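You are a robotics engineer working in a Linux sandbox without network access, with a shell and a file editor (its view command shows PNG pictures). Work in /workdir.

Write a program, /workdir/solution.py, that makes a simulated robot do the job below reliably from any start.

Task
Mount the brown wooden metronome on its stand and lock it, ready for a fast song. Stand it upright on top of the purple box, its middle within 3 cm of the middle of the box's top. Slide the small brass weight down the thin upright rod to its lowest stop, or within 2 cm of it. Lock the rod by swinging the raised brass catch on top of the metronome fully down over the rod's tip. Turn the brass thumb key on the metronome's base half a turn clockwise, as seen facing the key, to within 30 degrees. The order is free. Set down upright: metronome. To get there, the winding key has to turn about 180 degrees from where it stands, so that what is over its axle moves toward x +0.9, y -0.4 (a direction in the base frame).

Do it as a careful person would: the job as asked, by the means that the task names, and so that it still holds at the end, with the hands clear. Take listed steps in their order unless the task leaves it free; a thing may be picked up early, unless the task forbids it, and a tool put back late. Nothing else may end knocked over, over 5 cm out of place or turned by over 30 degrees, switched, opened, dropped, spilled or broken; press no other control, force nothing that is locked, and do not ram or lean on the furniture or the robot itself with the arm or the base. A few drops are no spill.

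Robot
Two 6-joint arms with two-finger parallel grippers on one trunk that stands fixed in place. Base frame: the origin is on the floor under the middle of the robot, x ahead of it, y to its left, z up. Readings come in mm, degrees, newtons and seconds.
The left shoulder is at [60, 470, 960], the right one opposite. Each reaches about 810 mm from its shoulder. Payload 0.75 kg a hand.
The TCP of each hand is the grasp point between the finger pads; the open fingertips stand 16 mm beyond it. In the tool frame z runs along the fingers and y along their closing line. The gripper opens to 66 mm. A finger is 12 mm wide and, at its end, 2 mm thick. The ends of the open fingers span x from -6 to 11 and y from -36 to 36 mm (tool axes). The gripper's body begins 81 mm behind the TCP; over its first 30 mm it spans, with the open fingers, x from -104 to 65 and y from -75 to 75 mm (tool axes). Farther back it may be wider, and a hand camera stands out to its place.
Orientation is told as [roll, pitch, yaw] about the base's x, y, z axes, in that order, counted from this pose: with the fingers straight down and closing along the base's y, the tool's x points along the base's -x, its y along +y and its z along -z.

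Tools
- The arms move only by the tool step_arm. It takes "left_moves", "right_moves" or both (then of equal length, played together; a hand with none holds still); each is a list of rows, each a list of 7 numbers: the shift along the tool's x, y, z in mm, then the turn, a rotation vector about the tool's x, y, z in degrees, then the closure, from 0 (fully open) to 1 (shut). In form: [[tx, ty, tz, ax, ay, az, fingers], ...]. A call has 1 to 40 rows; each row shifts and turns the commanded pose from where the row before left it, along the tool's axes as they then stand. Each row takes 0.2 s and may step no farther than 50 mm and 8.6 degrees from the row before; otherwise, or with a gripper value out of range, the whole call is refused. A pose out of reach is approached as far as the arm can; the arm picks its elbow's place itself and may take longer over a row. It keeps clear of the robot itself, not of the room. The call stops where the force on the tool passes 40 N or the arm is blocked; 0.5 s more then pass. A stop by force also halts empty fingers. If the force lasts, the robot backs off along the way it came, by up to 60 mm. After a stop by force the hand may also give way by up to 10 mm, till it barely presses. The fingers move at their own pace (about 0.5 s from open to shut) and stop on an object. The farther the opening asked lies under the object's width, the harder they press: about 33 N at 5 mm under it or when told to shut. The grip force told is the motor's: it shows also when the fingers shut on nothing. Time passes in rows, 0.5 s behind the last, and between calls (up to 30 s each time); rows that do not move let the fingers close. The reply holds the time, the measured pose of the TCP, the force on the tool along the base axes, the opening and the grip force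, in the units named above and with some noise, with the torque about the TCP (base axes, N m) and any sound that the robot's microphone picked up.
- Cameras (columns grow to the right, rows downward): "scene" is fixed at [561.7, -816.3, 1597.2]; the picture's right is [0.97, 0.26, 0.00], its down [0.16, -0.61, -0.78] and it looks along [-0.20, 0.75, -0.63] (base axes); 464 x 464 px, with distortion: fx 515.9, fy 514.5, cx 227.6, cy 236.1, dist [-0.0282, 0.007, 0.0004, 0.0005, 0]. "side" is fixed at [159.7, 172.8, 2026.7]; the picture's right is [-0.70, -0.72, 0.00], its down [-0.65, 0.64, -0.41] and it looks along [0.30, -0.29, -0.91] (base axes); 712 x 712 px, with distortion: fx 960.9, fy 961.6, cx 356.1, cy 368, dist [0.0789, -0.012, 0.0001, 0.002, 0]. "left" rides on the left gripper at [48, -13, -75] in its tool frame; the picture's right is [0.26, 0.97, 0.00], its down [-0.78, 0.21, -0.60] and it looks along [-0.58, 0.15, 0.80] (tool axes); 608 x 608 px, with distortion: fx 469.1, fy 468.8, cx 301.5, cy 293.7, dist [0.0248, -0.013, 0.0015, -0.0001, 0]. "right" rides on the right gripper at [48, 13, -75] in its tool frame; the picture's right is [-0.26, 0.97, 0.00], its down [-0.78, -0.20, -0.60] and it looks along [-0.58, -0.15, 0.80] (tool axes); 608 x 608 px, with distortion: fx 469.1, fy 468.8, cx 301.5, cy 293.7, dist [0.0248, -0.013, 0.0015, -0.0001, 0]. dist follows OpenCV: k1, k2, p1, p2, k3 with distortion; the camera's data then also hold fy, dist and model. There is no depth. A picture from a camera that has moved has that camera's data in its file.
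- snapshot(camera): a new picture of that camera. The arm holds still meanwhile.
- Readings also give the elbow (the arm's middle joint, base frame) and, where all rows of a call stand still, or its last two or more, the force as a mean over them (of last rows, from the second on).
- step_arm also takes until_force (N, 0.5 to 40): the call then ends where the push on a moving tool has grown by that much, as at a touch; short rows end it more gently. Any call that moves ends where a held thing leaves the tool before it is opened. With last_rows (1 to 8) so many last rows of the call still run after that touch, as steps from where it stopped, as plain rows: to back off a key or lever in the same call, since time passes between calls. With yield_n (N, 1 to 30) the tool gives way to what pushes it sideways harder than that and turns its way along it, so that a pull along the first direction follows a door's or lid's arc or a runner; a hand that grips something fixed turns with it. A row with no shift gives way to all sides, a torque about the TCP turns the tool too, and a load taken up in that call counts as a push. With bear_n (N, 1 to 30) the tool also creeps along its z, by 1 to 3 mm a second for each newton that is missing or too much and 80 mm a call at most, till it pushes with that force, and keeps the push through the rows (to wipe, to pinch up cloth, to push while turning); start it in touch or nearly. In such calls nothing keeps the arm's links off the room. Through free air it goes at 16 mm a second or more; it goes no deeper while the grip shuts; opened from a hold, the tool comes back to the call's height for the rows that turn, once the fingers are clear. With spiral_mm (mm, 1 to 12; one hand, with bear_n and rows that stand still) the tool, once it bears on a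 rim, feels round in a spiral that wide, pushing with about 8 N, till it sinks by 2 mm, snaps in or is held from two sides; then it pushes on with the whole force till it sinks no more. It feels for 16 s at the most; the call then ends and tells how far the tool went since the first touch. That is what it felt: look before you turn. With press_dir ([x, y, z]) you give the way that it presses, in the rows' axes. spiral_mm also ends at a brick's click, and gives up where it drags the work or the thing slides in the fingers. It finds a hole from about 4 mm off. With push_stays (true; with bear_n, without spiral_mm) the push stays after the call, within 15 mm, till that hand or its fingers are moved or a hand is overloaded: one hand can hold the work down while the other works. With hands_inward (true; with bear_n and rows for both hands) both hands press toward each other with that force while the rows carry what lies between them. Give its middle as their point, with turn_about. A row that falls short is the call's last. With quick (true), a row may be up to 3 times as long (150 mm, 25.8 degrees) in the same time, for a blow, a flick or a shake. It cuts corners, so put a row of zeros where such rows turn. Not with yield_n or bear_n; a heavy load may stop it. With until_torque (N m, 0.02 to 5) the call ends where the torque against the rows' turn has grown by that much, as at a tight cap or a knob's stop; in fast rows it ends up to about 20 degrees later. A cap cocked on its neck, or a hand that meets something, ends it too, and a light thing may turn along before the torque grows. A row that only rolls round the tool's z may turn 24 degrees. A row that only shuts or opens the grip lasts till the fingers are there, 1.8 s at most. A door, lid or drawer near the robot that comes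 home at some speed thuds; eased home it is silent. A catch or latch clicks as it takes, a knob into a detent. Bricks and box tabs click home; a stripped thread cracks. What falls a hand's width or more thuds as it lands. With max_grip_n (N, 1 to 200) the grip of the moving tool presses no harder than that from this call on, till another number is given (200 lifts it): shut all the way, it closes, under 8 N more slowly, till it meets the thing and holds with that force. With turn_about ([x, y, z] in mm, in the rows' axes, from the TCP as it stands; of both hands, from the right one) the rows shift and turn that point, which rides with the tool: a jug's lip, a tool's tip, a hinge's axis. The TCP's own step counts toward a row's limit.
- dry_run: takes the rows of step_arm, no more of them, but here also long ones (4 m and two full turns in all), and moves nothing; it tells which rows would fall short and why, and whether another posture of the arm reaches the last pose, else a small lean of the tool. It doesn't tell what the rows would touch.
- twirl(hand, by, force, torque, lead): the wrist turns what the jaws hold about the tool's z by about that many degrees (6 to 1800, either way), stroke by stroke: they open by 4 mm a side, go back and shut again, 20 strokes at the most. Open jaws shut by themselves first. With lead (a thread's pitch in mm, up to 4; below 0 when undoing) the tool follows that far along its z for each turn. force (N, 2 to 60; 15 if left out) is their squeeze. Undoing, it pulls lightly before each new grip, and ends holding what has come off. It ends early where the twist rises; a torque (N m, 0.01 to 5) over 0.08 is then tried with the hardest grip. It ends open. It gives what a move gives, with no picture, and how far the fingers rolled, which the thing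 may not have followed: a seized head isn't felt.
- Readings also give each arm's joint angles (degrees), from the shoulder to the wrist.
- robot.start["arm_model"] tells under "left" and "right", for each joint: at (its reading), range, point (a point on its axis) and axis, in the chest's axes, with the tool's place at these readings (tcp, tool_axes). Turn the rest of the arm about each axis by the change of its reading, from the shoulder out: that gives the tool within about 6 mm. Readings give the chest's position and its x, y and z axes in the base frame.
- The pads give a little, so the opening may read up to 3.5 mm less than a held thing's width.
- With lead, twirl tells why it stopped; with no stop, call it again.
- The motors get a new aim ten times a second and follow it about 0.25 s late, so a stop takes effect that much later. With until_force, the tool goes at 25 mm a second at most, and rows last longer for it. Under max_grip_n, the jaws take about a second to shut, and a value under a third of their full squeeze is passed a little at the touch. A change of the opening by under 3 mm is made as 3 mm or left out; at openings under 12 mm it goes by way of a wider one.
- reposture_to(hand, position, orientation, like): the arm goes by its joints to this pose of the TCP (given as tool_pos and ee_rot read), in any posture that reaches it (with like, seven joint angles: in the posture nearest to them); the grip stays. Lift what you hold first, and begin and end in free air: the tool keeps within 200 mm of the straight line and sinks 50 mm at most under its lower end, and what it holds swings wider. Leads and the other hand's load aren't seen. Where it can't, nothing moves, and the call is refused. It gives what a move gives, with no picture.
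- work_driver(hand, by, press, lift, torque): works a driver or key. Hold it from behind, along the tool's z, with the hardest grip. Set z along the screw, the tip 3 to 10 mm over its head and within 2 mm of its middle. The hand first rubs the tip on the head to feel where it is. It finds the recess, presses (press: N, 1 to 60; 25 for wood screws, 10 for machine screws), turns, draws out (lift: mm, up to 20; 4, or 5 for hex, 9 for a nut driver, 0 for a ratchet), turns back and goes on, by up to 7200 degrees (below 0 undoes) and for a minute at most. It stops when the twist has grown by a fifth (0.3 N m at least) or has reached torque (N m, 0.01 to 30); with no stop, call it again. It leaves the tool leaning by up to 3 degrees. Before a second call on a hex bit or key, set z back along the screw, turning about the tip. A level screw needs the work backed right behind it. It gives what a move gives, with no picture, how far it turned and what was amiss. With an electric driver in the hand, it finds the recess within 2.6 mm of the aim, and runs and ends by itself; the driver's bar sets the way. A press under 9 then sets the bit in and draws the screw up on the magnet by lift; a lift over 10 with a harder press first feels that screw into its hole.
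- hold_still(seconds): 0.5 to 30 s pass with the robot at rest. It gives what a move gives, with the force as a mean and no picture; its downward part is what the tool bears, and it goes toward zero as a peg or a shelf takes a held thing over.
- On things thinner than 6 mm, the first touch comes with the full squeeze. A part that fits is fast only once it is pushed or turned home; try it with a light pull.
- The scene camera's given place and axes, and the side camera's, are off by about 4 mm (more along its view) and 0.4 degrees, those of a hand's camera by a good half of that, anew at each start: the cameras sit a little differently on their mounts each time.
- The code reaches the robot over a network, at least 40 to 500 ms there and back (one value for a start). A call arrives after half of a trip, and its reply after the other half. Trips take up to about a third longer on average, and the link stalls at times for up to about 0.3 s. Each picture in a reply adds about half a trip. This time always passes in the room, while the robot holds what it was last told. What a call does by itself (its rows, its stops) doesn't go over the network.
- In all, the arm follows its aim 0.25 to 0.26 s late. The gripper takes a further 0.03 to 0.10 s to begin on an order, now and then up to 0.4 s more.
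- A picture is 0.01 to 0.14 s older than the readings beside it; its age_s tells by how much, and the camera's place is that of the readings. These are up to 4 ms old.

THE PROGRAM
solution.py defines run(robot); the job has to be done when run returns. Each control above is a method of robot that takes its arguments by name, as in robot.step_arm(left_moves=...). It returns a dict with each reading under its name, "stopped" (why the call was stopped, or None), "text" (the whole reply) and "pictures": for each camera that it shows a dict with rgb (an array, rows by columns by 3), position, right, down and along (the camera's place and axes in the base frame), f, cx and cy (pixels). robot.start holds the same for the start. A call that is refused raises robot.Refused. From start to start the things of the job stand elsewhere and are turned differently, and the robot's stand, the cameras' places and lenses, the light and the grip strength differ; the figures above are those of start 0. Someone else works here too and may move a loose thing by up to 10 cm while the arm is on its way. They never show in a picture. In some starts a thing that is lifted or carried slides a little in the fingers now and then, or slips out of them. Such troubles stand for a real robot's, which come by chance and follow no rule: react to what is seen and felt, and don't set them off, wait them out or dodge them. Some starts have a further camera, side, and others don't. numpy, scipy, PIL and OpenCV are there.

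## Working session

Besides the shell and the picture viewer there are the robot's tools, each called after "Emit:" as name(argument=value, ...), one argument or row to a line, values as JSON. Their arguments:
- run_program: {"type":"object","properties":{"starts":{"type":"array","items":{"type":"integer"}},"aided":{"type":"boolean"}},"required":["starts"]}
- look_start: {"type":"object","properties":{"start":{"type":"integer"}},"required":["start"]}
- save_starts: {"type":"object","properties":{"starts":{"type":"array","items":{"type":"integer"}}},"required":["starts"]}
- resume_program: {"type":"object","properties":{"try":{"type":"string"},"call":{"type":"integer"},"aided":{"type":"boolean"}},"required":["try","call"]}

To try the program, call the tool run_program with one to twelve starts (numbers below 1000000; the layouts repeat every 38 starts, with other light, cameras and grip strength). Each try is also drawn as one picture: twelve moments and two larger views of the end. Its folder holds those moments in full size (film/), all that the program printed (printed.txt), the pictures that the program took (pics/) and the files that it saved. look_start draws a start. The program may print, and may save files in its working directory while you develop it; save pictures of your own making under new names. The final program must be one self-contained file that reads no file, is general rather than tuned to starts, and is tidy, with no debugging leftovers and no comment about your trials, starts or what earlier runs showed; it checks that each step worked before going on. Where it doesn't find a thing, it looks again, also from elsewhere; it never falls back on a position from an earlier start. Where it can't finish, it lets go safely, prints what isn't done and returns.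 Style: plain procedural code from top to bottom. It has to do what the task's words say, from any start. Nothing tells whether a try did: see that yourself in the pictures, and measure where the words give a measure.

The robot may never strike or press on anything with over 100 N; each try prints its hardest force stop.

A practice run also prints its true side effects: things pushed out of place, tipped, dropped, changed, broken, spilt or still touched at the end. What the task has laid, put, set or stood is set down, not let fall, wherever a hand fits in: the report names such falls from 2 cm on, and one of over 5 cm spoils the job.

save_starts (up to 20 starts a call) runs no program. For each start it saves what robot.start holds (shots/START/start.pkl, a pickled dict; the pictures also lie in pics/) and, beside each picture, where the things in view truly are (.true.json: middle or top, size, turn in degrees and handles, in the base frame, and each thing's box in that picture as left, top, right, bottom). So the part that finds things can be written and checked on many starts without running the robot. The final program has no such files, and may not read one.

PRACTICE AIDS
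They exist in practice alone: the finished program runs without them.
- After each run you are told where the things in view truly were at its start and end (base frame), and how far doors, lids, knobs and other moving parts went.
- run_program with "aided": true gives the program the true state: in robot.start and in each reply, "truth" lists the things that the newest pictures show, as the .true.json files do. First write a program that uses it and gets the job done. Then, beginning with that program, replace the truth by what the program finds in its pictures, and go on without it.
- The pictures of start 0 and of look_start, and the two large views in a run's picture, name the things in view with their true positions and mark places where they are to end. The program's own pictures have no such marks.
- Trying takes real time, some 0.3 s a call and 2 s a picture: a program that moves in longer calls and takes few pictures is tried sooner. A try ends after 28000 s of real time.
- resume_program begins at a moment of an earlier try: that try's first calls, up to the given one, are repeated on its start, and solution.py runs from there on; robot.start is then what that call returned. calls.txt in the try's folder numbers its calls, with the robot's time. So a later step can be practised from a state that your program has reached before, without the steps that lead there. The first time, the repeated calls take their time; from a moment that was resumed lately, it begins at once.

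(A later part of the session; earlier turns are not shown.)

```bash
cd /workdir; cat src/a_geom.py src/b_motion.py
```

```text
"""Set the metronome's weight, catch and key, and stand it on the purple box.

Lengths are in mm and angles in degrees; poses are 4x4 matrices. The metronome's frame has its origin
in the middle of its underside, x to the right as one faces the rod, y into the case and z up.
"""
import heapq
import itertools
import math

import cv2
import numpy as np
from numpy.linalg import inv, norm
from scipy.spatial.transform import Rotation

HANDS = ("left", "right")
MIRROR = {"left": -1, "right": 1}
TABLE_Z = 880.0
TABLE_NEAREST = 420.0
BOX_SIZE = (95.0, 150.0, 65.0)
HALF_WAY_UP = 40.0
TOWER_MIDDLE = 12.6
TOWER_TAPER = 0.432
FOOTPRINT = ((-55, -75, 0), (55, -75, 0), (55, 45, 0), (-55, 45, 0))
WEIGHT_LOWEST = 108.0
CATCH_HINGE = (0.0, -9.5, 223.0)
KEY_AXLE = (25.0, 0.0, 30.0)


# ---------------------------------------------------------------- poses

def turn(axis, angle):
    """Pose turned about the axis "x", "y" or "z"."""
    i, j = {"x": (1, 2), "y": (2, 0), "z": (0, 1)}[axis]
    pose = np.eye(4)
    pose[i, i] = pose[j, j] = math.cos(math.radians(angle))
    pose[j, i] = math.sin(math.radians(angle))
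    pose[i, j] = -pose[j, i]
    return pose


def shift(x, y, z):
    pose = np.eye(4)
    pose[:3, 3] = x, y, z
    return pose


def stepped(step):
    """Pose from a shift and a rotation vector."""
    pose = shift(*step[:3])
    pose[:3, :3] = cv2.Rodrigues(np.radians(np.asarray(step[3:], float)))[0]
    return pose


def step_between(a, b):
    """The shift and rotation vector that lead from pose a to pose b, in a's axes."""
    d = inv(a) @ b
    return np.r_[d[:3, 3], Rotation.from_matrix(d[:3, :3]).as_rotvec(degrees=True)]


def carried(pose, points):
    return np.asarray(points, float) @ pose[:3, :3].T + pose[:3, 3]


def wrap(angle, period=360):
    return (angle + period / 2) % period - period / 2


def standing(x, y, z, yaw):
    return shift(x, y, z) @ turn("z", yaw)


def yaw_of(pose):
    return math.degrees(math.atan2(pose[1, 0], pose[0, 0]))


def tilt_of(pose):
    return math.degrees(math.acos(min(1.0, max(-1.0, pose[2, 2]))))


def level_distance(a, b):
    return norm(a[:2, 3] - b[:2, 3])


def is_raised(metronome):
    return metronome[2, 3] > TABLE_Z + BOX_SIZE[2] / 2


def between(a, b, mm, deg):
    """Poses along the straight way from a (left out) to b, at most mm and deg apart."""
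    step = step_between(a, b)
    count = max(1, math.ceil(norm(step[:3]) / mm), math.ceil(norm(step[3:]) / deg))
    return [a @ stepped(step * (i + 1) / count) for i in range(count)]



# ---------------------------------------------------------------- the arms' geometry

UPPER_ARM, FOREARM, HAND_LENGTH, ELBOW_BEND = 305.9, 300.0, 200.0, 11.31
JOINT_LIMITS = np.array([(-172, 172), (-100, 68), (12, 172), (-172, 172), (-102, 122), (-173, 173)])
# How far each joint trails its command, in degrees per metre of lever, as it lowers and as it lifts the hand.
EMPTY_SAG = np.array([(0, 0.7, 0.4, 2, 0.7, 0), (0, 3.9, 1.9, 2, 1, 0)])
LOADED_SAG = np.array([(0, 1.8, 0.8, 6, 2.2, 0), (0, 5.9, 2.4, 6, 2.4, 0)])
SHOULDER_LIFTS = 880.0
FINGERS_DOWN = np.diag([-1.0, 1.0, -1.0, 1.0])
HAND_BALLS = np.array(
    [(2, side * y, z, r) for side in (-1, 1) for y, z, r in ((35, 10, 8), (38, -10, 12), (42, -35, 18), (46, -62, 24))]
    + [(x, y, -100, 25) for x in (-15, 20) for y in (-52, -18, 18, 52)]
    + [(46, 0, -88, 22), (-50, 0, -110, 28), (-80, 0, -105, 28), (0, 0, -140, 42), (0, 0, -195, 42)])


def shoulder(hand):
    return np.array([60.0, -470.0 * MIRROR[hand], 960.0])


def aimed(azimuth, pitch, roll=0.0):
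    """Tool turned so that its fingers point along azimuth and pitch down; at roll 0 its camera is below."""
    return turn("z", azimuth) @ turn("y", 90 + pitch) @ turn("z", roll)


def elbow_pose(hand, joints):
    return (shift(*shoulder(hand)) @ turn("z", MIRROR[hand] * joints[0]) @ turn("y", joints[1] + ELBOW_BEND)
            @ shift(0, 0, UPPER_ARM) @ turn("y", joints[2] - ELBOW_BEND))


def tool_pose(hand, joints):
    return (elbow_pose(hand, joints) @ shift(0, 0, FOREARM) @ turn("z", MIRROR[hand] * joints[3])
            @ turn("y", joints[4]) @ turn("z", MIRROR[hand] * joints[5]) @ shift(0, 0, HAND_LENGTH))


def postures(hand, pose):
    """The joint angles that reach a pose, whatever their limits."""
    wrist = pose[:3, 3] - HAND_LENGTH * pose[:3, 2] - shoulder(hand)
    span = norm(wrist)
    if not 60 < span < UPPER_ARM + FOREARM:
        return []
    heading = math.degrees(math.atan2(wrist[1], wrist[0]))
    lean = math.degrees(math.atan2(math.hypot(wrist[0], wrist[1]), wrist[2]))
    upper = lean - math.degrees(math.acos((UPPER_ARM ** 2 + span ** 2 - FOREARM ** 2) / (2 * UPPER_ARM * span)))
    lower = lean + math.degrees(math.acos((FOREARM ** 2 + span ** 2 - UPPER_ARM ** 2) / (2 * FOREARM * span)))
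    m = (turn("z", heading) @ turn("y", lower)).T[:3, :3] @ pose[:3, :3]
    twist, roll = math.degrees(math.atan2(m[1, 2], m[0, 2])), math.degrees(math.atan2(m[2, 1], -m[2, 0]))
    side = MIRROR[hand]
    return [np.array([side * heading, upper - ELBOW_BEND, lower - upper + ELBOW_BEND, side * wrap(twist + flip),
                      tilt_of(m) * (-1 if flip else 1), side * wrap(roll + flip)]) for flip in (0, 180)]


def within_limits(joints, margin=0):
    return bool(np.all(joints > JOINT_LIMITS[:, 0] + margin) and np.all(joints < JOINT_LIMITS[:, 1] - margin))


def joint_path(hand, poses, joints, margin=0):
    """Joint angles along poses, going on smoothly from the given ones; None where the arm can't follow."""
    path = []
    for pose in poses:
        nearest = min(postures(hand, pose), key=lambda q: abs(q - joints).sum(), default=None)
        if nearest is None or not within_limits(nearest, margin) or abs(nearest - joints).max() > 50:
            return None
        joints = nearest
        path.append(joints)
    return path


def arm_balls(hand, joints):
    """Centres and radii of balls that fill the hand and the forearm."""
    forearm = carried(elbow_pose(hand, joints), np.linspace((0, 0, 0), (0, 0, FOREARM), 7))
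    return np.r_[carried(tool_pose(hand, joints), HAND_BALLS[:, :3]), forearm], np.r_[HAND_BALLS[:, 3], np.full(7, 40)]


def clearance(hand, joints, obstacles):
    """The least room between the arm and the table or the obstacles, each a pose and two corners."""
    centres, radii = arm_balls(hand, joints)
    room = (centres[:, 2] - radii).min() - TABLE_Z
    for pose, low, high in obstacles:
        local = carried(inv(pose), centres)
        room = min(room, (norm(np.maximum(0, np.maximum(low - local, local - high)), axis=1) - radii).min())
    return room


def joint_line(hand, a, b):
    """Joint angles from a (left out) to b, in steps that fit one row each."""
    poses = [tool_pose(hand, q) for q in np.linspace(a, b, 9)]
    steps = 8 * np.array([step_between(p, n) for p, n in zip(poses, poses[1:])])
    count = math.ceil(max(1, norm(steps[:, :3], axis=1).max() / 35, norm(steps[:, 3:], axis=1).max() / 7.5,
                          abs(b - a).max() / 12))
    return list(np.linspace(a, b, count + 1)[1:])


def route(hand, a, b, obstacles):
    """A free way between two postures, drawing the arm in and up as far as needed."""
    def drawn_in(joints, amount):
        return np.r_[joints[0], max(joints[1] - amount, min(joints[1], -65)),
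                     min(joints[2] + 0.8 * amount, max(joints[2], 135)), joints[3:]]

    needed = min(45, clearance(hand, a, obstacles) - 2, clearance(hand, b, obstacles) - 2)
    amounts = (0, 12, 25, 45, 70)
    for first, last in sorted(((i, j) for i in amounts for j in amounts), key=sum):
        stops = [a, drawn_in(a, first), drawn_in(b, last), b]
        path = [q for u, v in zip(stops, stops[1:]) if abs(u - v).max() > 0 for q in joint_line(hand, u, v)]
        if all(clearance(hand, q, obstacles) >= needed for q in path):
            return path
    return None


# ---------------------------------------------------------------- moving

def read_pose(hand, reading):
    pose = shift(*reading[hand + "_tool_pos"])
    pose[:3, :3] = Rotation.from_euler("xyz", reading[hand + "_ee_rot"], degrees=True).as_matrix()
    return pose @ FINGERS_DOWN


def take_pose(arm, pose):
    """Sharpen the joint readings by the steadier reading of the tool's pose."""
    exact = joint_path(arm["hand"], [pose], arm["read"], -8)
    if exact and abs(exact[0] - arm["read"]).max() < 8:
        arm["read"] = exact[0]


def take_reading(arm, reading):
    arm["reading"] = reading
    arm["read"] = np.delete(np.array(reading[arm["hand"] + "_joint angles"], float), 2)
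    arm["gap"] = reading[arm["hand"] + "_finger_gap"]
    take_pose(arm, read_pose(arm["hand"], reading))


def joints_of(arm):
    """The true joint angles: the readings plus the offsets that the hand's camera has revealed."""
    return arm["read"] + arm["offsets"]


def pose_of(arm):
    return tool_pose(arm["hand"], joints_of(arm))


def levers(hand, joints):
    """For each joint, the lever in metres that a weight in the hand has."""
    heights = [tool_pose(hand, joints + d)[2, 3] for d in 0.01 * np.eye(6)]
    return (heights - tool_pose(hand, joints)[2, 3]) / math.radians(0.01) / 1000


def shoulder_load(hand, joints):
    """The moment on the shoulder with the metronome in the hand, as a lever of the arm's own weight."""
    heading = turn("z", MIRROR[hand] * joints[0])[:3, 0]
    wrist, tool = (carried(tool_pose(hand, joints), [(0, 0, -HAND_LENGTH), (0, 0, 0)]) - shoulder(hand)) @ heading
    return wrist + 0.56 * tool


def command(arm, joints):
    """The pose to ask for so that the soft joints come to rest at these angles, given the way they last moved."""
    lever, side = levers(arm["hand"], joints), arm["side"]
    sag, lifting = LOADED_SAG if arm["loaded"] else EMPTY_SAG, (1 + np.sign(lever) * side) / 2
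    lead = 0.2 * side + lever * (sag[0] + (sag[1] - sag[0]) * lifting) + arm["trail"][0] + arm["trail"][1] * side
    return tool_pose(arm["hand"], joints - arm["offsets"] + lead)


def send(arm, poses):
    """Command these poses, one a row; tells whether the arm went all the way."""
    rows = []
    for pose in poses:
        for part in between(arm["aim"], pose, 49, 8.5):
            rows.append([float(v) for v in step_between(arm["aim"], part)] + [arm["closure"]])
            arm["aim"] = part
    for first in range(0, len(rows), 40):
        reading = arm["robot"].step_arm(**{arm["hand"] + "_moves": rows[first:first + 40]})
        take_reading(arm, reading)
        arm["clicks"] += "click" in reading["text"]
        if reading["stopped"]:
            arm.update(aim=read_pose(arm["hand"], reading), side=np.zeros(6), aim_known=False)
            return False
    return True


def pin_aim(arm):
    """In free air, command the present pose outright, so that the rows that follow start from a known pose."""
    hand, reading = arm["hand"], arm["reading"]
    position, orientation, like = (reading[hand + name] for name in ("_tool_pos", "_ee_rot", "_joint angles"))
    try:
        take_reading(arm, arm["robot"].reposture_to(hand=hand, position=position, orientation=orientation, like=like))
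    except arm["robot"].Refused:
        return
    arm.update(aim=read_pose(hand, reading), aim_known=True)


def follow(arm, path, free=True, tries=4):
    """Go along joint angles, leading each joint by its lag, which is learnt on the way where the tool is free."""
    for _ in range(tries):
        poses, last = [], joints_of(arm)
        for joints in path:
            arm["side"] = np.clip(arm["side"] + (joints - last) / 0.06, -1, 1)
            poses.append(command(arm, joints))
            last = joints
        if send(arm, poses + poses[-1:]):
            miss = np.clip(last - joints_of(arm), -1, 1) * (abs(arm["side"]) > 0.99) * free
            miss[[3, 5]] *= abs(last[4]) > 10
            arm["trail"] += 0.35 * np.array([miss, miss * arm["side"]])
            return True
        if "left the tool" in arm["reading"]["stopped"]:
            break
        path = path[norm(path - joints_of(arm), axis=1).argmin():]
    return False


def glide(arm, stops, mm=12, deg=4, free=True, tries=4):
    """Go in straight lines through the poses in stops."""
    poses = [pose_of(arm)]
    for stop in stops:
        poses += between(poses[-1], stop, mm, deg)
    path = joint_path(arm["hand"], poses[1:], joints_of(arm), -2)
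    return path is not None and follow(arm, path, free, tries)


def press(arm, stops, mm):
    """Go through poses at which the hand is meant to touch something."""
    return glide(arm, stops, mm, free=False, tries=1)


def settle(arm, pose, within=1.5, mm=12):
    """Go straight to a pose in free air, and correct until the readings agree."""
    for _ in range(4):
        if not glide(arm, [pose], mm):
            return False
        if level_distance(pose_of(arm), pose) < within > abs(pose_of(arm) - pose)[2, 3]:
            return True
    return norm((pose_of(arm) - pose)[:3, 3]) < within + 3


def travel(arm, joints, obstacles):
    if not arm["aim_known"]:
        pin_aim(arm)
    path = route(arm["hand"], joints_of(arm), joints, obstacles)
    return path is not None and (not path or follow(arm, path))


def set_gap(arm, gap):
    arm["closure"] = 1 - gap / 66
    return send(arm, [arm["aim"]] * 2) or send(arm, [arm["aim"]] * 2)
```

```bash
cd /workdir; cat src/c_vision.py
```

```text
# ---------------------------------------------------------------- shapes

BLOCK_EDGES = np.array([(a, a | b) for a in range(8) for b in (1, 2, 4) if not a & b])
BLOCK_FACES = np.array([(0, 4, 2), (1, 3, 5), (0, 1, 4), (2, 6, 3), (0, 2, 1), (4, 5, 6)])
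FINGER_HULL = [(-4, -1, 17), (10, -1, 17), (-4, 4, 17), (10, 4, 17), (-25, 2, -48), (-25, 20, -48),
               (22, 28, -48), (26, 2, -48)]
FINGER_OUTLINE = [((-1.26, -0.36, 16), (8.03, -0.36, 16)), ((-1.26, -0.36, 16), (-19.72, 4.75, -35)),
                  ((8.03, 3.0, 16), (18.69, 23.96, -35))]


def block(x, y, z, top_x=None):
    """The corners of a block, which tapers to top_x if that is given."""
    return np.array([((top_x if k and top_x else x)[i], y[j], z[k])
                     for k in (0, 1) for j in (0, 1) for i in (0, 1)], float)


def metronome_parts(weight=153.0, catch=80.0, key=0.0):
    """The blocks of the metronome, for a height of the weight and angles of catch and key."""
    hinge = shift(*CATCH_HINGE) @ turn("x", -catch)
    return {
        "base": block((-54.5, 54.5), (-44.3, 44.3), (0, 59.8)),
        "tower": block((-49.3, 49.3), (-14.4, 39.7), (59.8, 220.3), (-14.6, 14.6)),
        "scale": block((-11.4, 11.4), (-15.0, -13), (74.4, 206.8)),
        "rod": block((-2.2, 2.2), (-27.5, -26), (61, 215)),
        "weight": block((-9.3, 9.3), (-33.7, -22.5), (weight - 8.3, weight + 7.7)),
        "key": carried(shift(*KEY_AXLE) @ turn("y", key), block((-13.5, 13.5), (-72.5, -57), (-2.7, 2.7))),
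        "catch": carried(hinge, block((-8.2, 8.2), (-35, 0), (-0.5, 2.3))),
        "left prong": carried(hinge, block((-7.5, -3.8), (-24, -13), (-14.5, -0.5))),
        "right prong": carried(hinge, block((3.8, 7.5), (-24, -13), (-14.5, -0.5))),
    }


def box_parts():
    x, y, z = BOX_SIZE
    return {"box": block((-x / 2, x / 2), (-y / 2, y / 2), (0, z))}


def shape(parts, names=None):
    """The edges of the named parts, and the face planes of all parts, which may hide them."""
    solids = np.array(list(parts.values()))
    corner = solids[:, BLOCK_FACES]
    normal = np.cross(corner[:, :, 1] - corner[:, :, 0], corner[:, :, 2] - corner[:, :, 0])
    normal /= norm(normal, axis=2, keepdims=True)
    blocks = np.array([parts[name] for name in names or parts])
    return {"blocks": blocks, "edges": blocks[:, BLOCK_EDGES].reshape(-1, 2, 3), "normal": normal,
            "offset": (normal * corner[:, :, 0]).sum(2), "slack": 0.6}


def hidden(model, points, eye):
    """Which points the model's solids hide from the eye."""
    if "normal" not in model:
        return np.zeros(len(points), bool)
    depth = np.einsum("sfk,pk->psf", model["normal"], points) - model["offset"] + 0.3
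    rate = np.einsum("sfk,pk->psf", model["normal"], eye - points)
    cross = -depth / np.where(abs(rate) < 1e-9, 1e-9, rate)
    return (np.where(rate < 0, cross, 0).max(2) < np.where(rate >= 0, cross, 1).min(2)).any(1)


# ---------------------------------------------------------------- pictures

def camera_pose(picture):
    u, _, v = np.linalg.svd(np.c_[picture["right"], picture["down"], picture["along"]])
    pose = shift(*picture["position"])
    pose[:3, :3] = u @ v
    return pose


def prepared(picture, eye):
    """A picture with its gradients; eye is the camera's pose in the frame in which poses are wanted."""
    smooth = cv2.GaussianBlur(np.asarray(picture["rgb"], np.float32), (0, 0), 1.0)
    logs = np.log(smooth + 12)
    free = np.zeros(smooth.shape[:2], np.uint8)
    free[4:-4, 4:-4] = 1
    return {"rgb": smooth, "gx": cv2.Sobel(logs, -1, 1, 0) / 8, "gy": cv2.Sobel(logs, -1, 0, 1) / 8,
            "free": free, "eye": eye, "from_base": inv(eye), "maps": {},
            "focal": np.array([picture["f"], picture.get("fy", picture["f"])]),
            "centre": np.array([picture["cx"], picture["cy"]]), "dist": picture.get("dist", np.zeros(5))}


def pixels(view, pose, points):
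    p = carried(view["from_base"] @ pose, points)
    xy = np.clip(p[..., :2] / np.maximum(p[..., 2:], 1), -20, 20)
    x, y = np.moveaxis(np.clip(xy, -0.8, 0.8), -1, 0)
    k1, k2, p1, p2, k3 = view["dist"]
    r = x * x + y * y
    bend = np.stack([2 * p1 * x * y + p2 * (r + 2 * x * x), p1 * (r + 2 * y * y) + 2 * p2 * x * y], -1)
    return (xy * (1 + r * (k1 + r * (k2 + r * k3)))[..., None] + bend) * view["focal"] + view["centre"]


def ground_point(view, pixel, z):
    """Where the ray through a pixel meets the height z."""
    flat = cv2.undistortPoints(((pixel - view["centre"]) / view["focal"]).reshape(1, 1, 2), np.eye(3),
                               np.asarray(view["dist"], float)).ravel()
    ray, origin = view["eye"][:3, :3] @ np.r_[flat, 1], view["eye"][:3, 3]
    return origin + ray * (z - origin[2]) / min(ray[2], -1e-3)


def read(image, places):
    places = places.astype(np.float32)
    return cv2.remap(image, places[..., 0], places[..., 1], cv2.INTER_LINEAR)


def silhouette(view, pose, blocks):
    mask = np.zeros_like(view["free"])
    for corners in blocks:
        cv2.fillConvexPoly(mask, cv2.convexHull(pixels(view, pose, corners).round().astype(np.int32)), 1)
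    return mask


def ignore(view, pose, blocks, margin):
    """Leave what these blocks cover out of all fits."""
    view["free"] &= 1 - cv2.dilate(silhouette(view, pose, blocks), np.ones((2 * margin + 1,) * 2))
    view["maps"] = {}


def ignore_arm(view, arm):
    centres, radii = arm_balls(arm["hand"], joints_of(arm))
    centres = np.r_[centres, np.linspace(shoulder(arm["hand"]), centres[-7], 7)]
    depths = np.maximum(carried(view["from_base"], centres)[:, 2], 100)
    sizes = (np.r_[radii, np.full(7, 45)] + 10) * view["focal"][0] / depths
    for (x, y), size in zip(pixels(view, np.eye(4), centres), sizes):
        cv2.circle(view["free"], (int(x), int(y)), int(size), 0, -1)


def purple(view):
    r, g, b = np.moveaxis(view["rgb"], 2, 0)
    return (b > 1.12 * g + 2) & (r > 1.05 * g) & (b > 0.55 * r)


def wooden(view):
    r, g, b = np.moveaxis(view["rgb"], 2, 0)
    return (r > 1.12 * g) & (g > 0.92 * b) & (r > 1.25 * b)


# ---------------------------------------------------------------- fitting a shape to a picture's edges

def edge_pieces(view, pose, model, length):
    """The model's visible edges, cut into pieces of about that many pixels."""
    edges = model["edges"]
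    ends = pixels(view, pose, edges)
    span = np.minimum(norm(ends[:, 1] - ends[:, 0], axis=1), 1500)
    count = np.where(span < length / 4, 0, np.maximum(1, np.round(span / length))).astype(int)
    edge = np.repeat(np.arange(len(edges)), count)
    index = np.arange(len(edge)) - np.repeat(np.cumsum(count) - count, count)
    share = np.c_[index + 0.1, index + 0.9] / count[edge, None]
    pieces = edges[edge, :1] + share[..., None] * (edges[edge, 1:] - edges[edge, :1])
    eye = (inv(pose) @ view["eye"])[:3, 3]
    return pieces[~hidden(model, pieces.reshape(-1, 3), eye).reshape(-1, 2).any(1)]


def edge_maps(view, shrink, pad):
    """For twelve directions, how clearly an edge of that direction passes near each pixel."""
    if (shrink, pad) not in view["maps"]:
        gx, gy, free = (cv2.resize(view[name], None, fx=1 / shrink, fy=1 / shrink, interpolation=cv2.INTER_AREA)
                        for name in ("gx", "gy", "free"))
        xx, yy, xy = (gx * gx).mean(2), (gy * gy).mean(2), (gx * gy).mean(2)
        maps = []
        for angle in np.arange(12) * math.pi / 6:
            match = np.maximum(0, ((xx - yy) * math.cos(angle) + 2 * xy * math.sin(angle)) / (xx + yy + 1e-9))
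            clear = cv2.dilate(match ** 3 * (xx + yy) / (xx + yy + 0.025 ** 2), np.ones((3, 3)))
            clear = cv2.GaussianBlur(clear, (0, 0), 1.0)
            clear = np.where(free > 0, clear - cv2.blur(clear, (25, 25)), 0.05)
            maps.append(np.pad(clear, pad, constant_values=0.05).astype(np.float32))
        view["maps"][shrink, pad] = maps
    return view["maps"][shrink, pad]


def best_slide(view, pose, model, reach, shrink):
    """Slide the model's outline over the picture: the best score and its shift in pixels."""
    r = int(reach / shrink)
    maps = edge_maps(view, shrink, 2 * r)
    ends = pixels(view, pose, edge_pieces(view, pose, model, 4 * shrink + 2))
    along = ends[:, 1] - ends[:, 0]
    direction = np.round(np.arctan2(along[:, 1], along[:, 0]) / math.pi * 12 + 6).astype(int) % 12
    corner = np.round((ends.mean(1) + 0.5) / shrink - 0.5).astype(int) + r
    length = norm(along, axis=1).astype(np.float32)
    total = np.zeros((2 * r + 1, 2 * r + 1), np.float32)
    for (x, y), d, w in zip(corner, direction, length):
        if 0 <= x < maps[0].shape[1] - 2 * r and 0 <= y < maps[0].shape[0] - 2 * r:
            total += maps[d][y:y + 2 * r + 1, x:x + 2 * r + 1] * w
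    y, x = np.unravel_index(total.argmax(), total.shape)
    return total[y, x] / max(length.sum(), 1), np.array([x - r, y - r]) * shrink


def nearest_edges(view, pose, pieces, reach):
    """For each piece: its normal, the distance to the picture's edge, that edge's clearness, the length seen."""
    ends = pixels(view, pose, pieces)
    along = ends[:, 1] - ends[:, 0]
    length = np.maximum(norm(along, axis=1), 1e-6)
    normal = np.c_[-along[:, 1], along[:, 0]] / length[:, None]
    offsets = np.arange(-reach - 1, reach + 1.1, 0.5)
    line = ends[:, :1] + np.linspace(0, 1, 6)[:, None] * along[:, None]
    grid = (line[:, :, None] + offsets[:, None] * normal[:, None, None]).reshape(len(pieces), -1, 2)
    slope = read(view["gx"], grid) * normal[:, :1, None] + read(view["gy"], grid) * normal[:, 1:, None]
    strength = np.sqrt((slope.reshape(len(pieces), 6, -1, 3).mean(1) ** 2).mean(2))
    clear = strength ** 2 / (strength ** 2 + 0.02 ** 2)
    peak = (strength[:, 1:-1] >= strength[:, :-2]) & (strength[:, 1:-1] > strength[:, 2:])
    merit = peak * (clear * strength ** 0.3)[:, 1:-1] * np.exp(-(offsets[1:-1] / reach) ** 2)
    rows, best = np.arange(len(pieces)), merit.argmax(1) + 1
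    before, top, after = (strength[rows, best + i] for i in (-1, 0, 1))
    seen = read(view["free"], ends).min(1) > 0
    found = seen & (merit.max(1) > 0)
    distance = offsets[best] + 0.25 * (before - after) / np.minimum(before - 2 * top + after, -1e-9)
    return normal, np.where(found, distance, 0), clear[rows, best] * found, length * seen


def sharers(places, normal, lengths):
    """For each piece, how many pieces lie on the same stretch of the picture's edge, itself included."""
    apart = places - places[:, None]
    across = abs((apart * normal[:, None]).sum(2))
    overlap = np.maximum(0, 1 - norm(apart, axis=2) / np.maximum(lengths[:, None] / 0.8, 1))
    return (overlap * (across < 2) * (abs(normal @ normal.T) > 0.98)).sum(1)


def refine(view, pose, model, spread, reaches=(10, 7, 5, 4, 3, 3), length=20, expected=None):
    """Draw the model onto the picture's edges; spread is the covariance of its six axes about the expected pose.

    Returns the pose with its covariance, the share of the visible outline that lies on edges, and that
    length in pixels.
    """
    expected, stiffness = pose if expected is None else expected, inv(spread)
    nudges = [stepped(d) for d in 0.1 * np.eye(6)]
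    for reach in reaches:
        pieces = edge_pieces(view, pose, model, length)
        if len(pieces) < 4:
            return {"pose": pose, "spread": spread, "share": 0.0, "length": 0.0}
        normal, distance, clear, seen = nearest_edges(view, pose, pieces, reach)
        middle = pieces.mean(1)
        here = pixels(view, pose, middle)
        slope = np.stack([((pixels(view, pose @ n, middle) - here) * normal).sum(1) / 0.1 for n in nudges], 1)
        noise = 1 + model.get("slack", 0) * view["focal"][0] / norm(carried(view["from_base"] @ pose, middle), axis=1)
        step, pull = np.zeros(6), stiffness @ step_between(expected, pose)
        for _ in range(6):
            miss = (distance - slope @ step) / (0.3 * reach * noise ** 0.5)
            w = clear * seen / length / (noise * (1 + miss ** 2)) ** 2
            firmness = slope.T @ (w[:, None] * slope) + stiffness
            step = np.linalg.solve(firmness, slope.T @ (w * distance) - pull)
        pose = pose @ stepped(step)
    seen = seen / sharers(here + normal * distance[:, None], normal, seen)
    matched = (seen * clear * np.exp(-((distance - slope @ step) / (1.7 * noise ** 0.5)) ** 2)).sum()
    return {"pose": pose, "spread": inv(firmness), "share": matched / max(seen.sum(), 1), "length": matched}


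def spreads(*deviations):
    return np.diag(np.square(deviations, dtype=float))


def rough_poses(view, guess, model, reach):
    """The likeliest poses of a model whose outline lies within reach pixels of the guess."""
    middle = carried(view["from_base"] @ guess, model["blocks"].mean((0, 1)))
    ray = middle / norm(middle)
    starts = []
    for roll in (-6, -3, 0, 3, 6):
        for scale in (0.92, 1, 1.08):
            moved = shift(*(middle * scale)) @ stepped(np.r_[0, 0, 0, ray * roll]) @ shift(*-middle)
            score, slide = best_slide(view, view["eye"] @ moved @ view["from_base"] @ guess, model, reach, 4)
            aim = ray / max(ray[2], 0.3) + np.r_[slide / view["focal"], 0]
            swing = stepped(np.r_[0, 0, 0, np.degrees(np.cross(ray, aim / norm(aim)))])
            starts.append((score, view["eye"] @ swing @ moved @ view["from_base"] @ guess))
    return [guess] + [pose for _, pose in sorted(starts, key=lambda s: -s[0])[:5]]


def search_table(views, model, colour, z, places, yaws, spread, slop=0.2):
    """The best upright pose at height z within spread of one of the places, judged in all the views.

    The cameras may be turned by about slop degrees from how they are told.
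    """
    top = model["blocks"][..., 2].max()
    starts = []
    for view in views:
        found = []
        reach = spread * view["focal"][0] / norm(view["eye"][:3, 3] - np.r_[np.mean(places, 0), z])
        for x, y in places:
            for yaw in yaws:
                pose = standing(x, y, z, yaw)
                score, slide = best_slide(view, pose, model, reach, 2)
                point = ground_point(view, pixels(view, pose, (0, 0, top / 3)) + slide, z + top / 3)
                found.append((score, standing(point[0], point[1], z, yaw)))
        starts += [pose for _, pose in sorted(found, key=lambda s: -s[0])[:16]]
    best = {"score": -1.0}
    masks = [colour(view) for view in views]
    for pose in starts:
        fits = []
        for view, mask in zip(views, masks):
            fit = refine(view, pose, model, spreads(30, 30, 7.5 * slop, slop, slop, 10), (6, 4, 3, 2, 2), 10)
            inside = (silhouette(view, fit["pose"], model["blocks"]) & view["free"]) > 0
            whole = read(view["free"], pixels(view, fit["pose"], model["blocks"])).mean()
            score = fit["share"] * min(1, (mask & inside).sum() / (0.6 * inside.sum() + 1)) * min(1, whole / 0.7)
            fits.append((score, fit["pose"]))
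        weight = np.array([score for score, _ in fits]) ** 6 + 1e-12
        score = 0.5 * (max(s for s, _ in fits) + np.mean([s for s, _ in fits]))
        if score > best["score"]:
            mean = np.average([p for _, p in fits], 0, weight)
            best = {"score": score, "pose": standing(mean[0, 3], mean[1, 3], z, yaw_of(mean))}
    return best



# ---------------------------------------------------------------- the hands' cameras

def on_both_fingers(points, gap):
    points = np.asarray(points, float) + (0, gap / 2, 0)
    return np.array([points, points * (1, -1, 1)])


def fit_mount(picture, told):
    """Where the camera truly sits on the hand, from the outline of the open fingers."""
    view = prepared(picture, told)
    model = {"edges": on_both_fingers(FINGER_OUTLINE, 66).reshape(-1, 2, 3)}
    fits = [refine(view, shift(*start), model, spreads(2, 1.5, 2.5, 0.2, 0.2, 0.2), (14, 9, 6, 4, 3, 3))
            for start in np.r_[np.zeros((1, 3)), 3 * np.eye(3), -3 * np.eye(3)]]
    best = max(fits, key=lambda fit: fit["share"] - 0.003 * norm(fit["pose"][:3, 3]))
    return {"mount": inv(best["pose"]) @ told, "share": best["share"]}


def hand_view(arm):
    """A new picture from the hand, with its fingers left out."""
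    picture = arm["robot"].snapshot(camera=arm["hand"])["pictures"][arm["hand"]]
    take_pose(arm, camera_pose(picture) @ inv(arm["told mount"]))
    if arm["gap"] > 65 and arm["camera"]["share"] < 0.9:
        arm["camera"] = max(arm["camera"], fit_mount(picture, arm["told mount"]), key=lambda fit: fit["share"])
    view = prepared(picture, pose_of(arm) @ arm["camera"]["mount"])
    ignore(view, pose_of(arm), on_both_fingers(FINGER_HULL, arm["gap"]), 3)
    return view


# ---------------------------------------------------------------- what is believed
# One Kalman filter holds the offsets of both arms' joint readings, the places (x, y, z, yaw) of the two
# things, and the error (x, y) that each fixed camera makes in all places alike.

SLOTS = {"left": slice(0, 6), "right": slice(6, 12), "metronome": slice(12, 16), "box": slice(16, 20),
         "scene": slice(20, 22), "side": slice(22, 24)}
FIRST_SPREAD = spreads(*(1.0, 1.1, 1.3, 2.7, 2.0, 3.0) * 2, *(500, 500, 1, 180) * 2, 9, 9, 5, 5)
LOOSE = spreads(40, 40, 0, 12)
RESTARTS = np.array([(0, 0, 4, 0), (0, 0, 9, 0), (0, 0, 0, 3), (0, 0, 0, 7), (6, 0, 0, 0), (0, 6, 0, 0)])


def place_of(job, name):
    return standing(*job["mean"][SLOTS[name]])


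def believe(job, name, pose, mm, deg):
    """Start afresh with a thing's place."""
    slot = SLOTS[name]
    job["mean"][slot] = *pose[:3, 3], yaw_of(pose)
    job["spread"][slot], job["spread"][:, slot] = 0, 0
    job["spread"][slot, slot] = spreads(mm, mm, 0.7, deg)


def believe_held(job, arm, held, z):
    """Take the metronome to be where the hand holds it, at height z, as surely as the arm's joints are known."""
    poses = [tool_pose(arm["hand"], joints_of(arm) + d) @ inv(held) for d in 0.01 * np.eye(7, 6, -1)]
    places = np.array([(*pose[:2, 3], z, yaw_of(pose)) for pose in poses])
    slot, change = SLOTS["metronome"], np.eye(len(job["mean"]))
    change[slot] = 0
    change[slot, SLOTS[arm["hand"]]] = 100 * wrap(places[1:] - places[0]).T
    job["mean"][slot], job["spread"] = places[0], change @ job["spread"] @ change.T
    job["spread"][slot, slot] += spreads(5, 5, 0.7, 2.5)


def doubt(job, name, mm, deg):
    job["spread"][SLOTS[name], SLOTS[name]] += spreads(mm, mm, 0, deg)


def confirm(job, camera, name, found):
    """Learn from a fixed camera's fit of a thing, if it agrees with what is believed; tells whether it does."""
    slope = np.zeros((3, len(job["mean"])))
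    slope[:, SLOTS[name]], slope[:, SLOTS[camera]] = np.eye(4)[[0, 1, 3]], np.eye(3, 2)
    miss = np.r_[found["pose"][:2, 3], yaw_of(found["pose"])] - slope @ job["mean"]
    miss[2] = wrap(miss[2], 180 if name == "box" else 360)
    firmness = inv(slope @ job["spread"] @ slope.T + spreads(4.5, 4.5, 3))
    if found["score"] < 0.5 or miss @ firmness @ miss > 20:
        return False
    gain = job["spread"] @ slope.T @ firmness
    job["mean"] += gain @ miss
    job["spread"] -= gain @ slope @ job["spread"]
    return True


def sensitivity(job, arm, name):
    """How the thing's apparent pose depends on the filter's values, and the covariance of all other errors."""
    tool, thing, place = pose_of(arm), place_of(job, name), job["mean"][SLOTS[name]]
    slope = np.zeros((6, len(job["mean"])))
    slope[:, SLOTS[arm["hand"]]] = np.transpose(
        [step_between(thing, tool @ inv(tool_pose(arm["hand"], joints_of(arm) + d)) @ thing) for d in 0.01 * np.eye(6)])
    slope[:, SLOTS[name]] = np.transpose([step_between(thing, standing(*(place + d))) for d in 0.01 * np.eye(4)])
    other = np.transpose([step_between(thing, tool @ stepped(d) @ inv(tool) @ thing) for d in 0.01 * np.eye(6)])
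    return 100 * slope, 1e4 * other @ spreads(1.3, 1.3, 1.3, 0.4, 0.4, 0.4) @ other.T


def sight(job, arm, view, name, model):
    """Fit a thing in a hand's picture and learn from it; returns its pose as that hand sees it, or None.

    The thing is taken either to be where it is believed to be, or to have been moved.
    """
    guess, tool = place_of(job, name), pose_of(arm)
    slope, noise = sensitivity(job, arm, name)

    def attempt(start, moved):
        prior = job["spread"].copy()
        prior[SLOTS[name], SLOTS[name]] += moved * LOOSE
        spread = slope @ prior @ slope.T + noise
        fit = refine(view, start, model, spread, expected=guess)
        step = step_between(guess, fit["pose"])
        merit = (1.2 - 0.2 * moved) * fit["length"] * fit["share"] / (1 + (step @ inv(spread) @ step / 50) ** 2)
        return dict(fit, merit=merit, moved=moved, prior=prior, before=spread, step=step)

    fits = [attempt(start, moved) for start in rough_poses(view, guess, model, 100) for moved in (0, 1)]
    fit = max(fits, key=lambda f: f["merit"])
    fits += [attempt(fit["pose"] @ standing(*sign * nudge), fit["moved"]) for nudge in RESTARTS for sign in (-1, 1)]
    fit = max(fits, key=lambda f: f["merit"])
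    if fit["share"] < 0.6 or fit["length"] < 350:
        return None
    gain = fit["prior"] @ slope.T @ inv(fit["before"])
    job["mean"] += gain @ fit["step"]
    job["spread"][:] = fit["prior"] - gain @ (fit["before"] - fit["spread"]) @ gain.T
    view["eye"] = pose_of(arm) @ inv(tool) @ view["eye"]
    view["from_base"] = inv(view["eye"])
    return pose_of(arm) @ inv(tool) @ fit["pose"]


# ---------------------------------------------------------------- reading the movable parts

BRASS_PARTS = {"weight": (("weight",), np.arange(WEIGHT_LOWEST - 4, 202, 2)),
               "catch": (("catch", "left prong", "right prong"), np.arange(-4, 85, 4)),
               "key": (("key",), np.arange(-90, 90, 5))}


def outline_match(view, pose, model, reach=3):
    """The length of the model's outline that lies on edges, and its whole visible length."""
    pieces = edge_pieces(view, pose, model, 10)
    if len(pieces) == 0:
        return 0.0, 0.0
    _, distance, clear, seen = nearest_edges(view, pose, pieces, reach)
    return (seen * clear * np.exp(-(1.5 * distance / reach) ** 2)).sum(), seen.sum()


def gauge(view, pose, state, name):
    """The height or angle of a brass part, from its colour and outline; None if the picture doesn't tell."""
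    names, values = BRASS_PARTS[name]
    case = silhouette(view, pose, [metronome_parts()[part] for part in ("base", "tower")]) > 0
    free = view["free"] > 0
    if not (case & free).any():
        return None
    yellow = np.log((view["rgb"][..., 1] + 4) / (view["rgb"][..., 2] + 4))
    brass = np.clip((yellow - np.median(yellow[case & free]) - 0.1) / 0.3, 0, 1)
    if (inv(pose) @ view["eye"])[1, 3] > -15:
        free &= ~case
    rows = []
    for value in values:
        model = shape(metronome_parts(**dict(state, **{name: value})), names)
        whole = silhouette(view, pose, model["blocks"]) > 0
        inside = read(view["free"], pixels(view, pose, model["blocks"])).mean()
        rows.append((brass[whole & free].sum(), (whole & free).sum(), *outline_match(view, pose, model), inside))
    colour, area, matched, length, inside = np.transpose(rows)
    score = (colour - 0.4 * area) / (area.max() + 1) + (matched - 0.3 * length) / (length.max() + 1)
    best = score.argmax()
    in_view = inside[best] >= 0.7 and area.max() >= 150
    alike = colour[best] >= 0.3 * area[best] - 40 and matched[best] >= 0.35 * length[best] - 10
    return float(values[best]) if in_view and alike else None
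```

```bash
cd /workdir; cat src/d_plan.py src/f_run.py
```

```text
# ---------------------------------------------------------------- the hand's ways, in the metronome's frame
# Each way begins with a far and a near place from which the hand's camera looks. At azimuth 0 the hand
# comes from the front, at 180 from behind.

def fingertip(y, z, pitch, azimuth=0):
    """Tool pose with the lowest corner of the fingertips at y, z in the rod's plane."""
    return shift(0, y, z) @ aimed(90 + azimuth, pitch) @ shift(-8, 0, -16)


def around(distance, z, pitch, azimuth):
    """Tool pose with the fingertips that far short of the tower's middle."""
    return shift(0, TOWER_MIDDLE, 0) @ turn("z", azimuth) @ fingertip(-distance, z, pitch)


def grasp_way(pitch, azimuth):
    """Takes the tower over the metronome's centre of mass."""
    last = {0: 11.5, 90: 3, 180: -8.5}[abs(azimuth)]
    return [around(distance, z, pitch, azimuth)
            for distance, z in ((155, 100 + 1.8 * pitch), (80, 143 + pitch), (42, 181), (last, 179))]


def weight_way(pitch, azimuth=0):
    """Straddles the rod between the weight and the catch, and comes down on the weight."""
    stops = (-140, 100 + 1.8 * pitch), (-75, 135 + pitch), (-42, 171), (-28.5, 170), (-28.5, WEIGHT_LOWEST - 2)
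    return [fingertip(y, z, pitch, azimuth) for y, z in stops]


def catch_way(pitch, azimuth):
    """Comes down behind the raised catch and follows it through its arc."""
    outside = (155, 110 + 1.8 * pitch), (95, 195 + 0.7 * pitch), (70, 274)
    arc = (8, 274), (8, 251), (-8, 249), (-18, 243), (-25, 232), (-27.5, 224), (-27.5, 218)
    return ([around(distance, z, pitch, azimuth) for distance, z in outside]
            + [fingertip(y, z, pitch, azimuth) for y, z in arc])


def key_pose(y, angle):
    """Level tool on the key's axle, its fingers lying flat on a key that stands at this angle."""
    return shift(KEY_AXLE[0], y, KEY_AXLE[2]) @ aimed(90, 0, angle - 90)


def key_way(start, end):
    """Takes the key by its flats, turns it and draws back."""
    turning = [key_pose(-71, angle) for angle in np.linspace(start, end, 7)]
    return [key_pose(-185, start), key_pose(-140, start), *turning, key_pose(-140, end)]


def room_between(metronome, box):
    """The room between the footprints of the two things; under 0 where they overlap."""
    outlines = carried(metronome, FOOTPRINT), carried(box, box_parts()["box"])
    own, other = (outline @ np.c_[metronome[:3, :2], box[:3, :2]] for outline in outlines)
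    return np.maximum(own.min(0) - other.max(0), other.min(0) - own.max(0)).max()


def carry_way(start, goal, box):
    """The poses of the carried metronome: low over the table, half way up near the box, and just clear over it."""
    length, swing = level_distance(start, goal), wrap(yaw_of(goal) - yaw_of(start))
    shares = np.linspace(0, 1, 2 + int(max(length / 24, abs(swing) / 15)))
    poses = [standing(*(start[:3, 3] + s * (goal[:3, 3] - start[:3, 3])), yaw_of(start) + s * swing) for s in shares]
    for pose in poses:
        heights = BOX_SIZE[2] + 25, HALF_WAY_UP, HALF_WAY_UP, 20
        pose[2, 3] = TABLE_Z + np.interp(room_between(pose, box), (33, 48, 74, 90), heights)
    return poses


# ---------------------------------------------------------------- planning

def obstacles_for(hand, metronome, box, touching=False):
    """What an arm has to keep clear of: the box, the other arm, the room's sides, the table's far part."""
    far = max(metronome[0, 3], box[0, 3]) + 140
    blocks = [(box, (-48, -75, 0), (48, 75, 65)), (shift(0, 470 * MIRROR[hand], 0), (-60, -80, 900), (400, 80, 1500)),
              (np.eye(4), (-999, 660, 0), (2000, 999, 2000)), (np.eye(4), (-999, -999, 0), (2000, -660, 2000)),
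              (np.eye(4), (far, -999, 0), (2000, 999, TABLE_Z + 130))]
    if not touching:
        blocks += [(metronome, (-55, -75, 0), (55, 45, 60)), (metronome, (-45, -45, 60), (45, 40, 262))]
    return [(pose, np.array(low), np.array(high)) for pose, low, high in blocks]


def ease(hand, flip, poses, obstacles=None):
    """How easily an arm follows these poses with its wrist flipped or not: up to 1, and under 0 where it can't.

    An empty hand has obstacles, and goes the same way back; the friction of a stretched arm then reads as a large
    force. A hand without obstacles is loaded, and the shoulder must be strong enough wherever it has to lift.
    """
    first = postures(hand, poses[0])
    path = joint_path(hand, poses, first[flip]) if first else None
    if path is None:
        return -1
    path = np.array(path)
    span = 2 * 303 * np.cos(np.radians(path[:, 2] - ELBOW_BEND) / 2)
    margins = [1, (np.minimum(path - JOINT_LIMITS[:, 0], JOINT_LIMITS[:, 1] - path).min() - 5) / 15,
               (path[:, 2].min() - 36) / 24, (span.min() - 170) / 60, ((path[:, 4] * (-1) ** flip).min() - 8) / 12]
    if obstacles is None:
        lifting = [path[0]] + [a for a, b in zip(path[1:], path[2:-1]) if b[1] < a[1]]
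        margins += [(SHOULDER_LIFTS - shoulder_load(hand, joints)) / 40 for joints in lifting]
    elif min(margins) > 0:
        margins += [(path[:, 2].min() - 44) / 18, (min(clearance(hand, q, obstacles) for q in path) - 2) / 10]
    return min(margins) - abs(path[:, 3]).max() / 2000


def cost_of(step):
    return 0.5 + 2 * (1 - step["score"]) ** 2 + 0.7 / step["score"]


def ways_for(kind, key_turn):
    """The ways to do a kind of step, each under its pitch and azimuth, with how well it suits."""
    if kind == "key":
        return {(0, 0): (key_way(*key_turn), 1)}
    steep, any_pitch = (40, 30, 50, 20), (30, 20, 40, 10, 50, 0)
    make, sides = {
        "catch": (catch_way, {0: (1, steep), 45: (0.85, steep), 90: (0.8, steep + (10, 0)), 135: (0.8, steep),
                              180: (0.8, steep)}),
        "weight": (weight_way, {0: (1, (30, 20, 37, 10))}),
        "carry": (grasp_way, {0: (1, any_pitch), 90: (0.75, steep + (10,)), 180: (1, any_pitch)})}[kind]
    return {(pitch, wrap(sign * azimuth)): (make(pitch, sign * azimuth), merit - 0.02 * rank)
            for azimuth, (merit, pitches) in sides.items() for sign in (-1, 1) for rank, pitch in enumerate(pitches)}


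def offers(kind, ways, metronome, box, failures):
    """The steps of one kind that an arm can do on the metronome in this pose, the easiest first."""
    found = []
    for hand in HANDS:
        obstacles = obstacles_for(hand, metronome, box, True)[kind == "key":]
        for angles, (way, merit) in ways.items():
            name, poses = (kind, hand, *angles), [metronome @ pose for pose in way]
            for flip, joints in enumerate(postures(hand, poses[0])):
                score = ease(hand, flip, poses, obstacles) * merit * 0.6 ** failures.count(name)
                if score > 0:
                    found.append({"kind": kind, "hand": hand, "name": name, "way": way, "flip": flip,
                                  "joints": joints, "score": score})
    return sorted(found, key=cost_of)


def resting_places(metronome, box):
    """Where the metronome stands, and where it may be put: on the box, or on the table between the two."""
    (x, y), (box_x, box_y) = metronome[:2, 3], box[:2, 3]
    nearest = min(x, box_x, TABLE_NEAREST)
    spots = [(x, y)] + [(a, b) for a in (nearest, nearest + 70) if a < max(x, box_x)
                        for b in np.linspace(y, box_y, 2 + int(abs(box_y - y) / 80))]
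    places = [metronome]
    for yaw in yaw_of(metronome) + np.arange(0, 360, 15):
        places.append(standing(box_x, box_y, TABLE_Z + BOX_SIZE[2], yaw))
        relays = [] if is_raised(metronome) else [standing(*spot, TABLE_Z, yaw) for spot in spots]
        places += [relay for relay in relays if room_between(relay, box) > 20]
    return places


def carry_ease(step, start, goal, box):
    path = [start] + carry_way(start, goal, box) + [goal]
    return ease(step["hand"], step["flip"], [pose @ step["way"][-1] for pose in path])


def plan(metronome, box, todo, key_turn, failures):
    """The cheapest list of steps that does what is left; the metronome may be set down and taken anew on the way.

    The catch comes first, since it only closes over a rod that stands upright, and the key comes last, since
    a wound metronome swings unless it is locked.
    """
    ways = {kind: ways_for(kind, key_turn) for kind in ("catch", "weight", "key", "carry")}
    places, known = resting_places(metronome, box), {}

    def possible(kind, place):
        if (kind, place) not in known:
            known[kind, place] = offers(kind, ways[kind], places[place], box, failures)
        return known[kind, place]

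    if "catch" in todo and possible("catch", 0):
        return possible("catch", 0)[:1]
    queue, done, order = [(0, 0, 0, tuple(todo), [])], set(), itertools.count(1)
    while queue:
        cost, _, place, left, steps = heapq.heappop(queue)
        last = steps[-1] if steps else {}
        if (place, left) in done:
            continue
        if "goal" in last and not last["weighed"]:
            score = min(last["score"], carry_ease(last, last["start"], last["goal"], box))
            if score > 0:
                weighed = dict(last, score=score, weighed=True)
                cost += cost_of(weighed) - cost_of(last)
                heapq.heappush(queue, (cost, next(order), place, left, steps[:-1] + [weighed]))
            continue
        if not left:
            return steps
        done.add((place, left))
        here = places[place]
        moves = [(step, place, left[0], 0) for step in possible(left[0], place)[:1] if left[0] != "carry"]
        grips = {(step["name"], step["flip"]): step for step in possible("carry", place)}
        for goal, there in list(enumerate(places))[1:]:
            if is_raised(here) and not is_raised(there):
                continue
            extra = 1.5 + abs(wrap(yaw_of(there) - yaw_of(here))) / 300 + level_distance(here, there) / 1000
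            for end in possible("carry", goal):
                grip = grips.get((end["name"], end["flip"]))
                if grip:
                    step = dict(grip, score=min(grip["score"], end["score"]), start=here, goal=there, weighed=False)
                    moves.append((step, goal, "carry" if is_raised(there) else None, extra))
        for step, goal, finished, extra in moves:
            rest = tuple(kind for kind in left if kind != finished)
            heapq.heappush(queue, (cost + cost_of(step) + extra, next(order), goal, rest, steps + [step]))
    return None


# ---------------------------------------------------------------- the job

def left_to_do(job):
    done = {"catch": catch_is_down(job), "carry": is_mounted(job), "weight": weight_is_down(job) and job["inspected"],
            "key": key_is_turned(job)}
    return [kind for kind in done if not done[kind]]


def run(robot):
    job = new_job(robot)
    found = survey(job)
    for _ in range(24):
        if not found or not left_to_do(job) or len(job["failures"]) > 7:
            break
        key_turn = job["parts"]["key"], job["key goal"] or job["parts"]["key"] + 180
        steps = plan(place_of(job, "metronome"), place_of(job, "box"), left_to_do(job), key_turn, job["failures"])
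        if not steps:
            print("Neither arm can reach what is left to do.")
            break
        if not STEPS[steps[0]["kind"]](job, steps[0]):
            print("The", steps[0]["kind"], "step did not work; looking again.")
            job["failures"].append(steps[0]["name"])
            for hand in HANDS:
                park(job, hand)
            found = survey(job)
    for hand in HANDS:
        park(job, hand)
    print("Not done: " + ", ".join(left_to_do(job)) if left_to_do(job) else "Done.")
```

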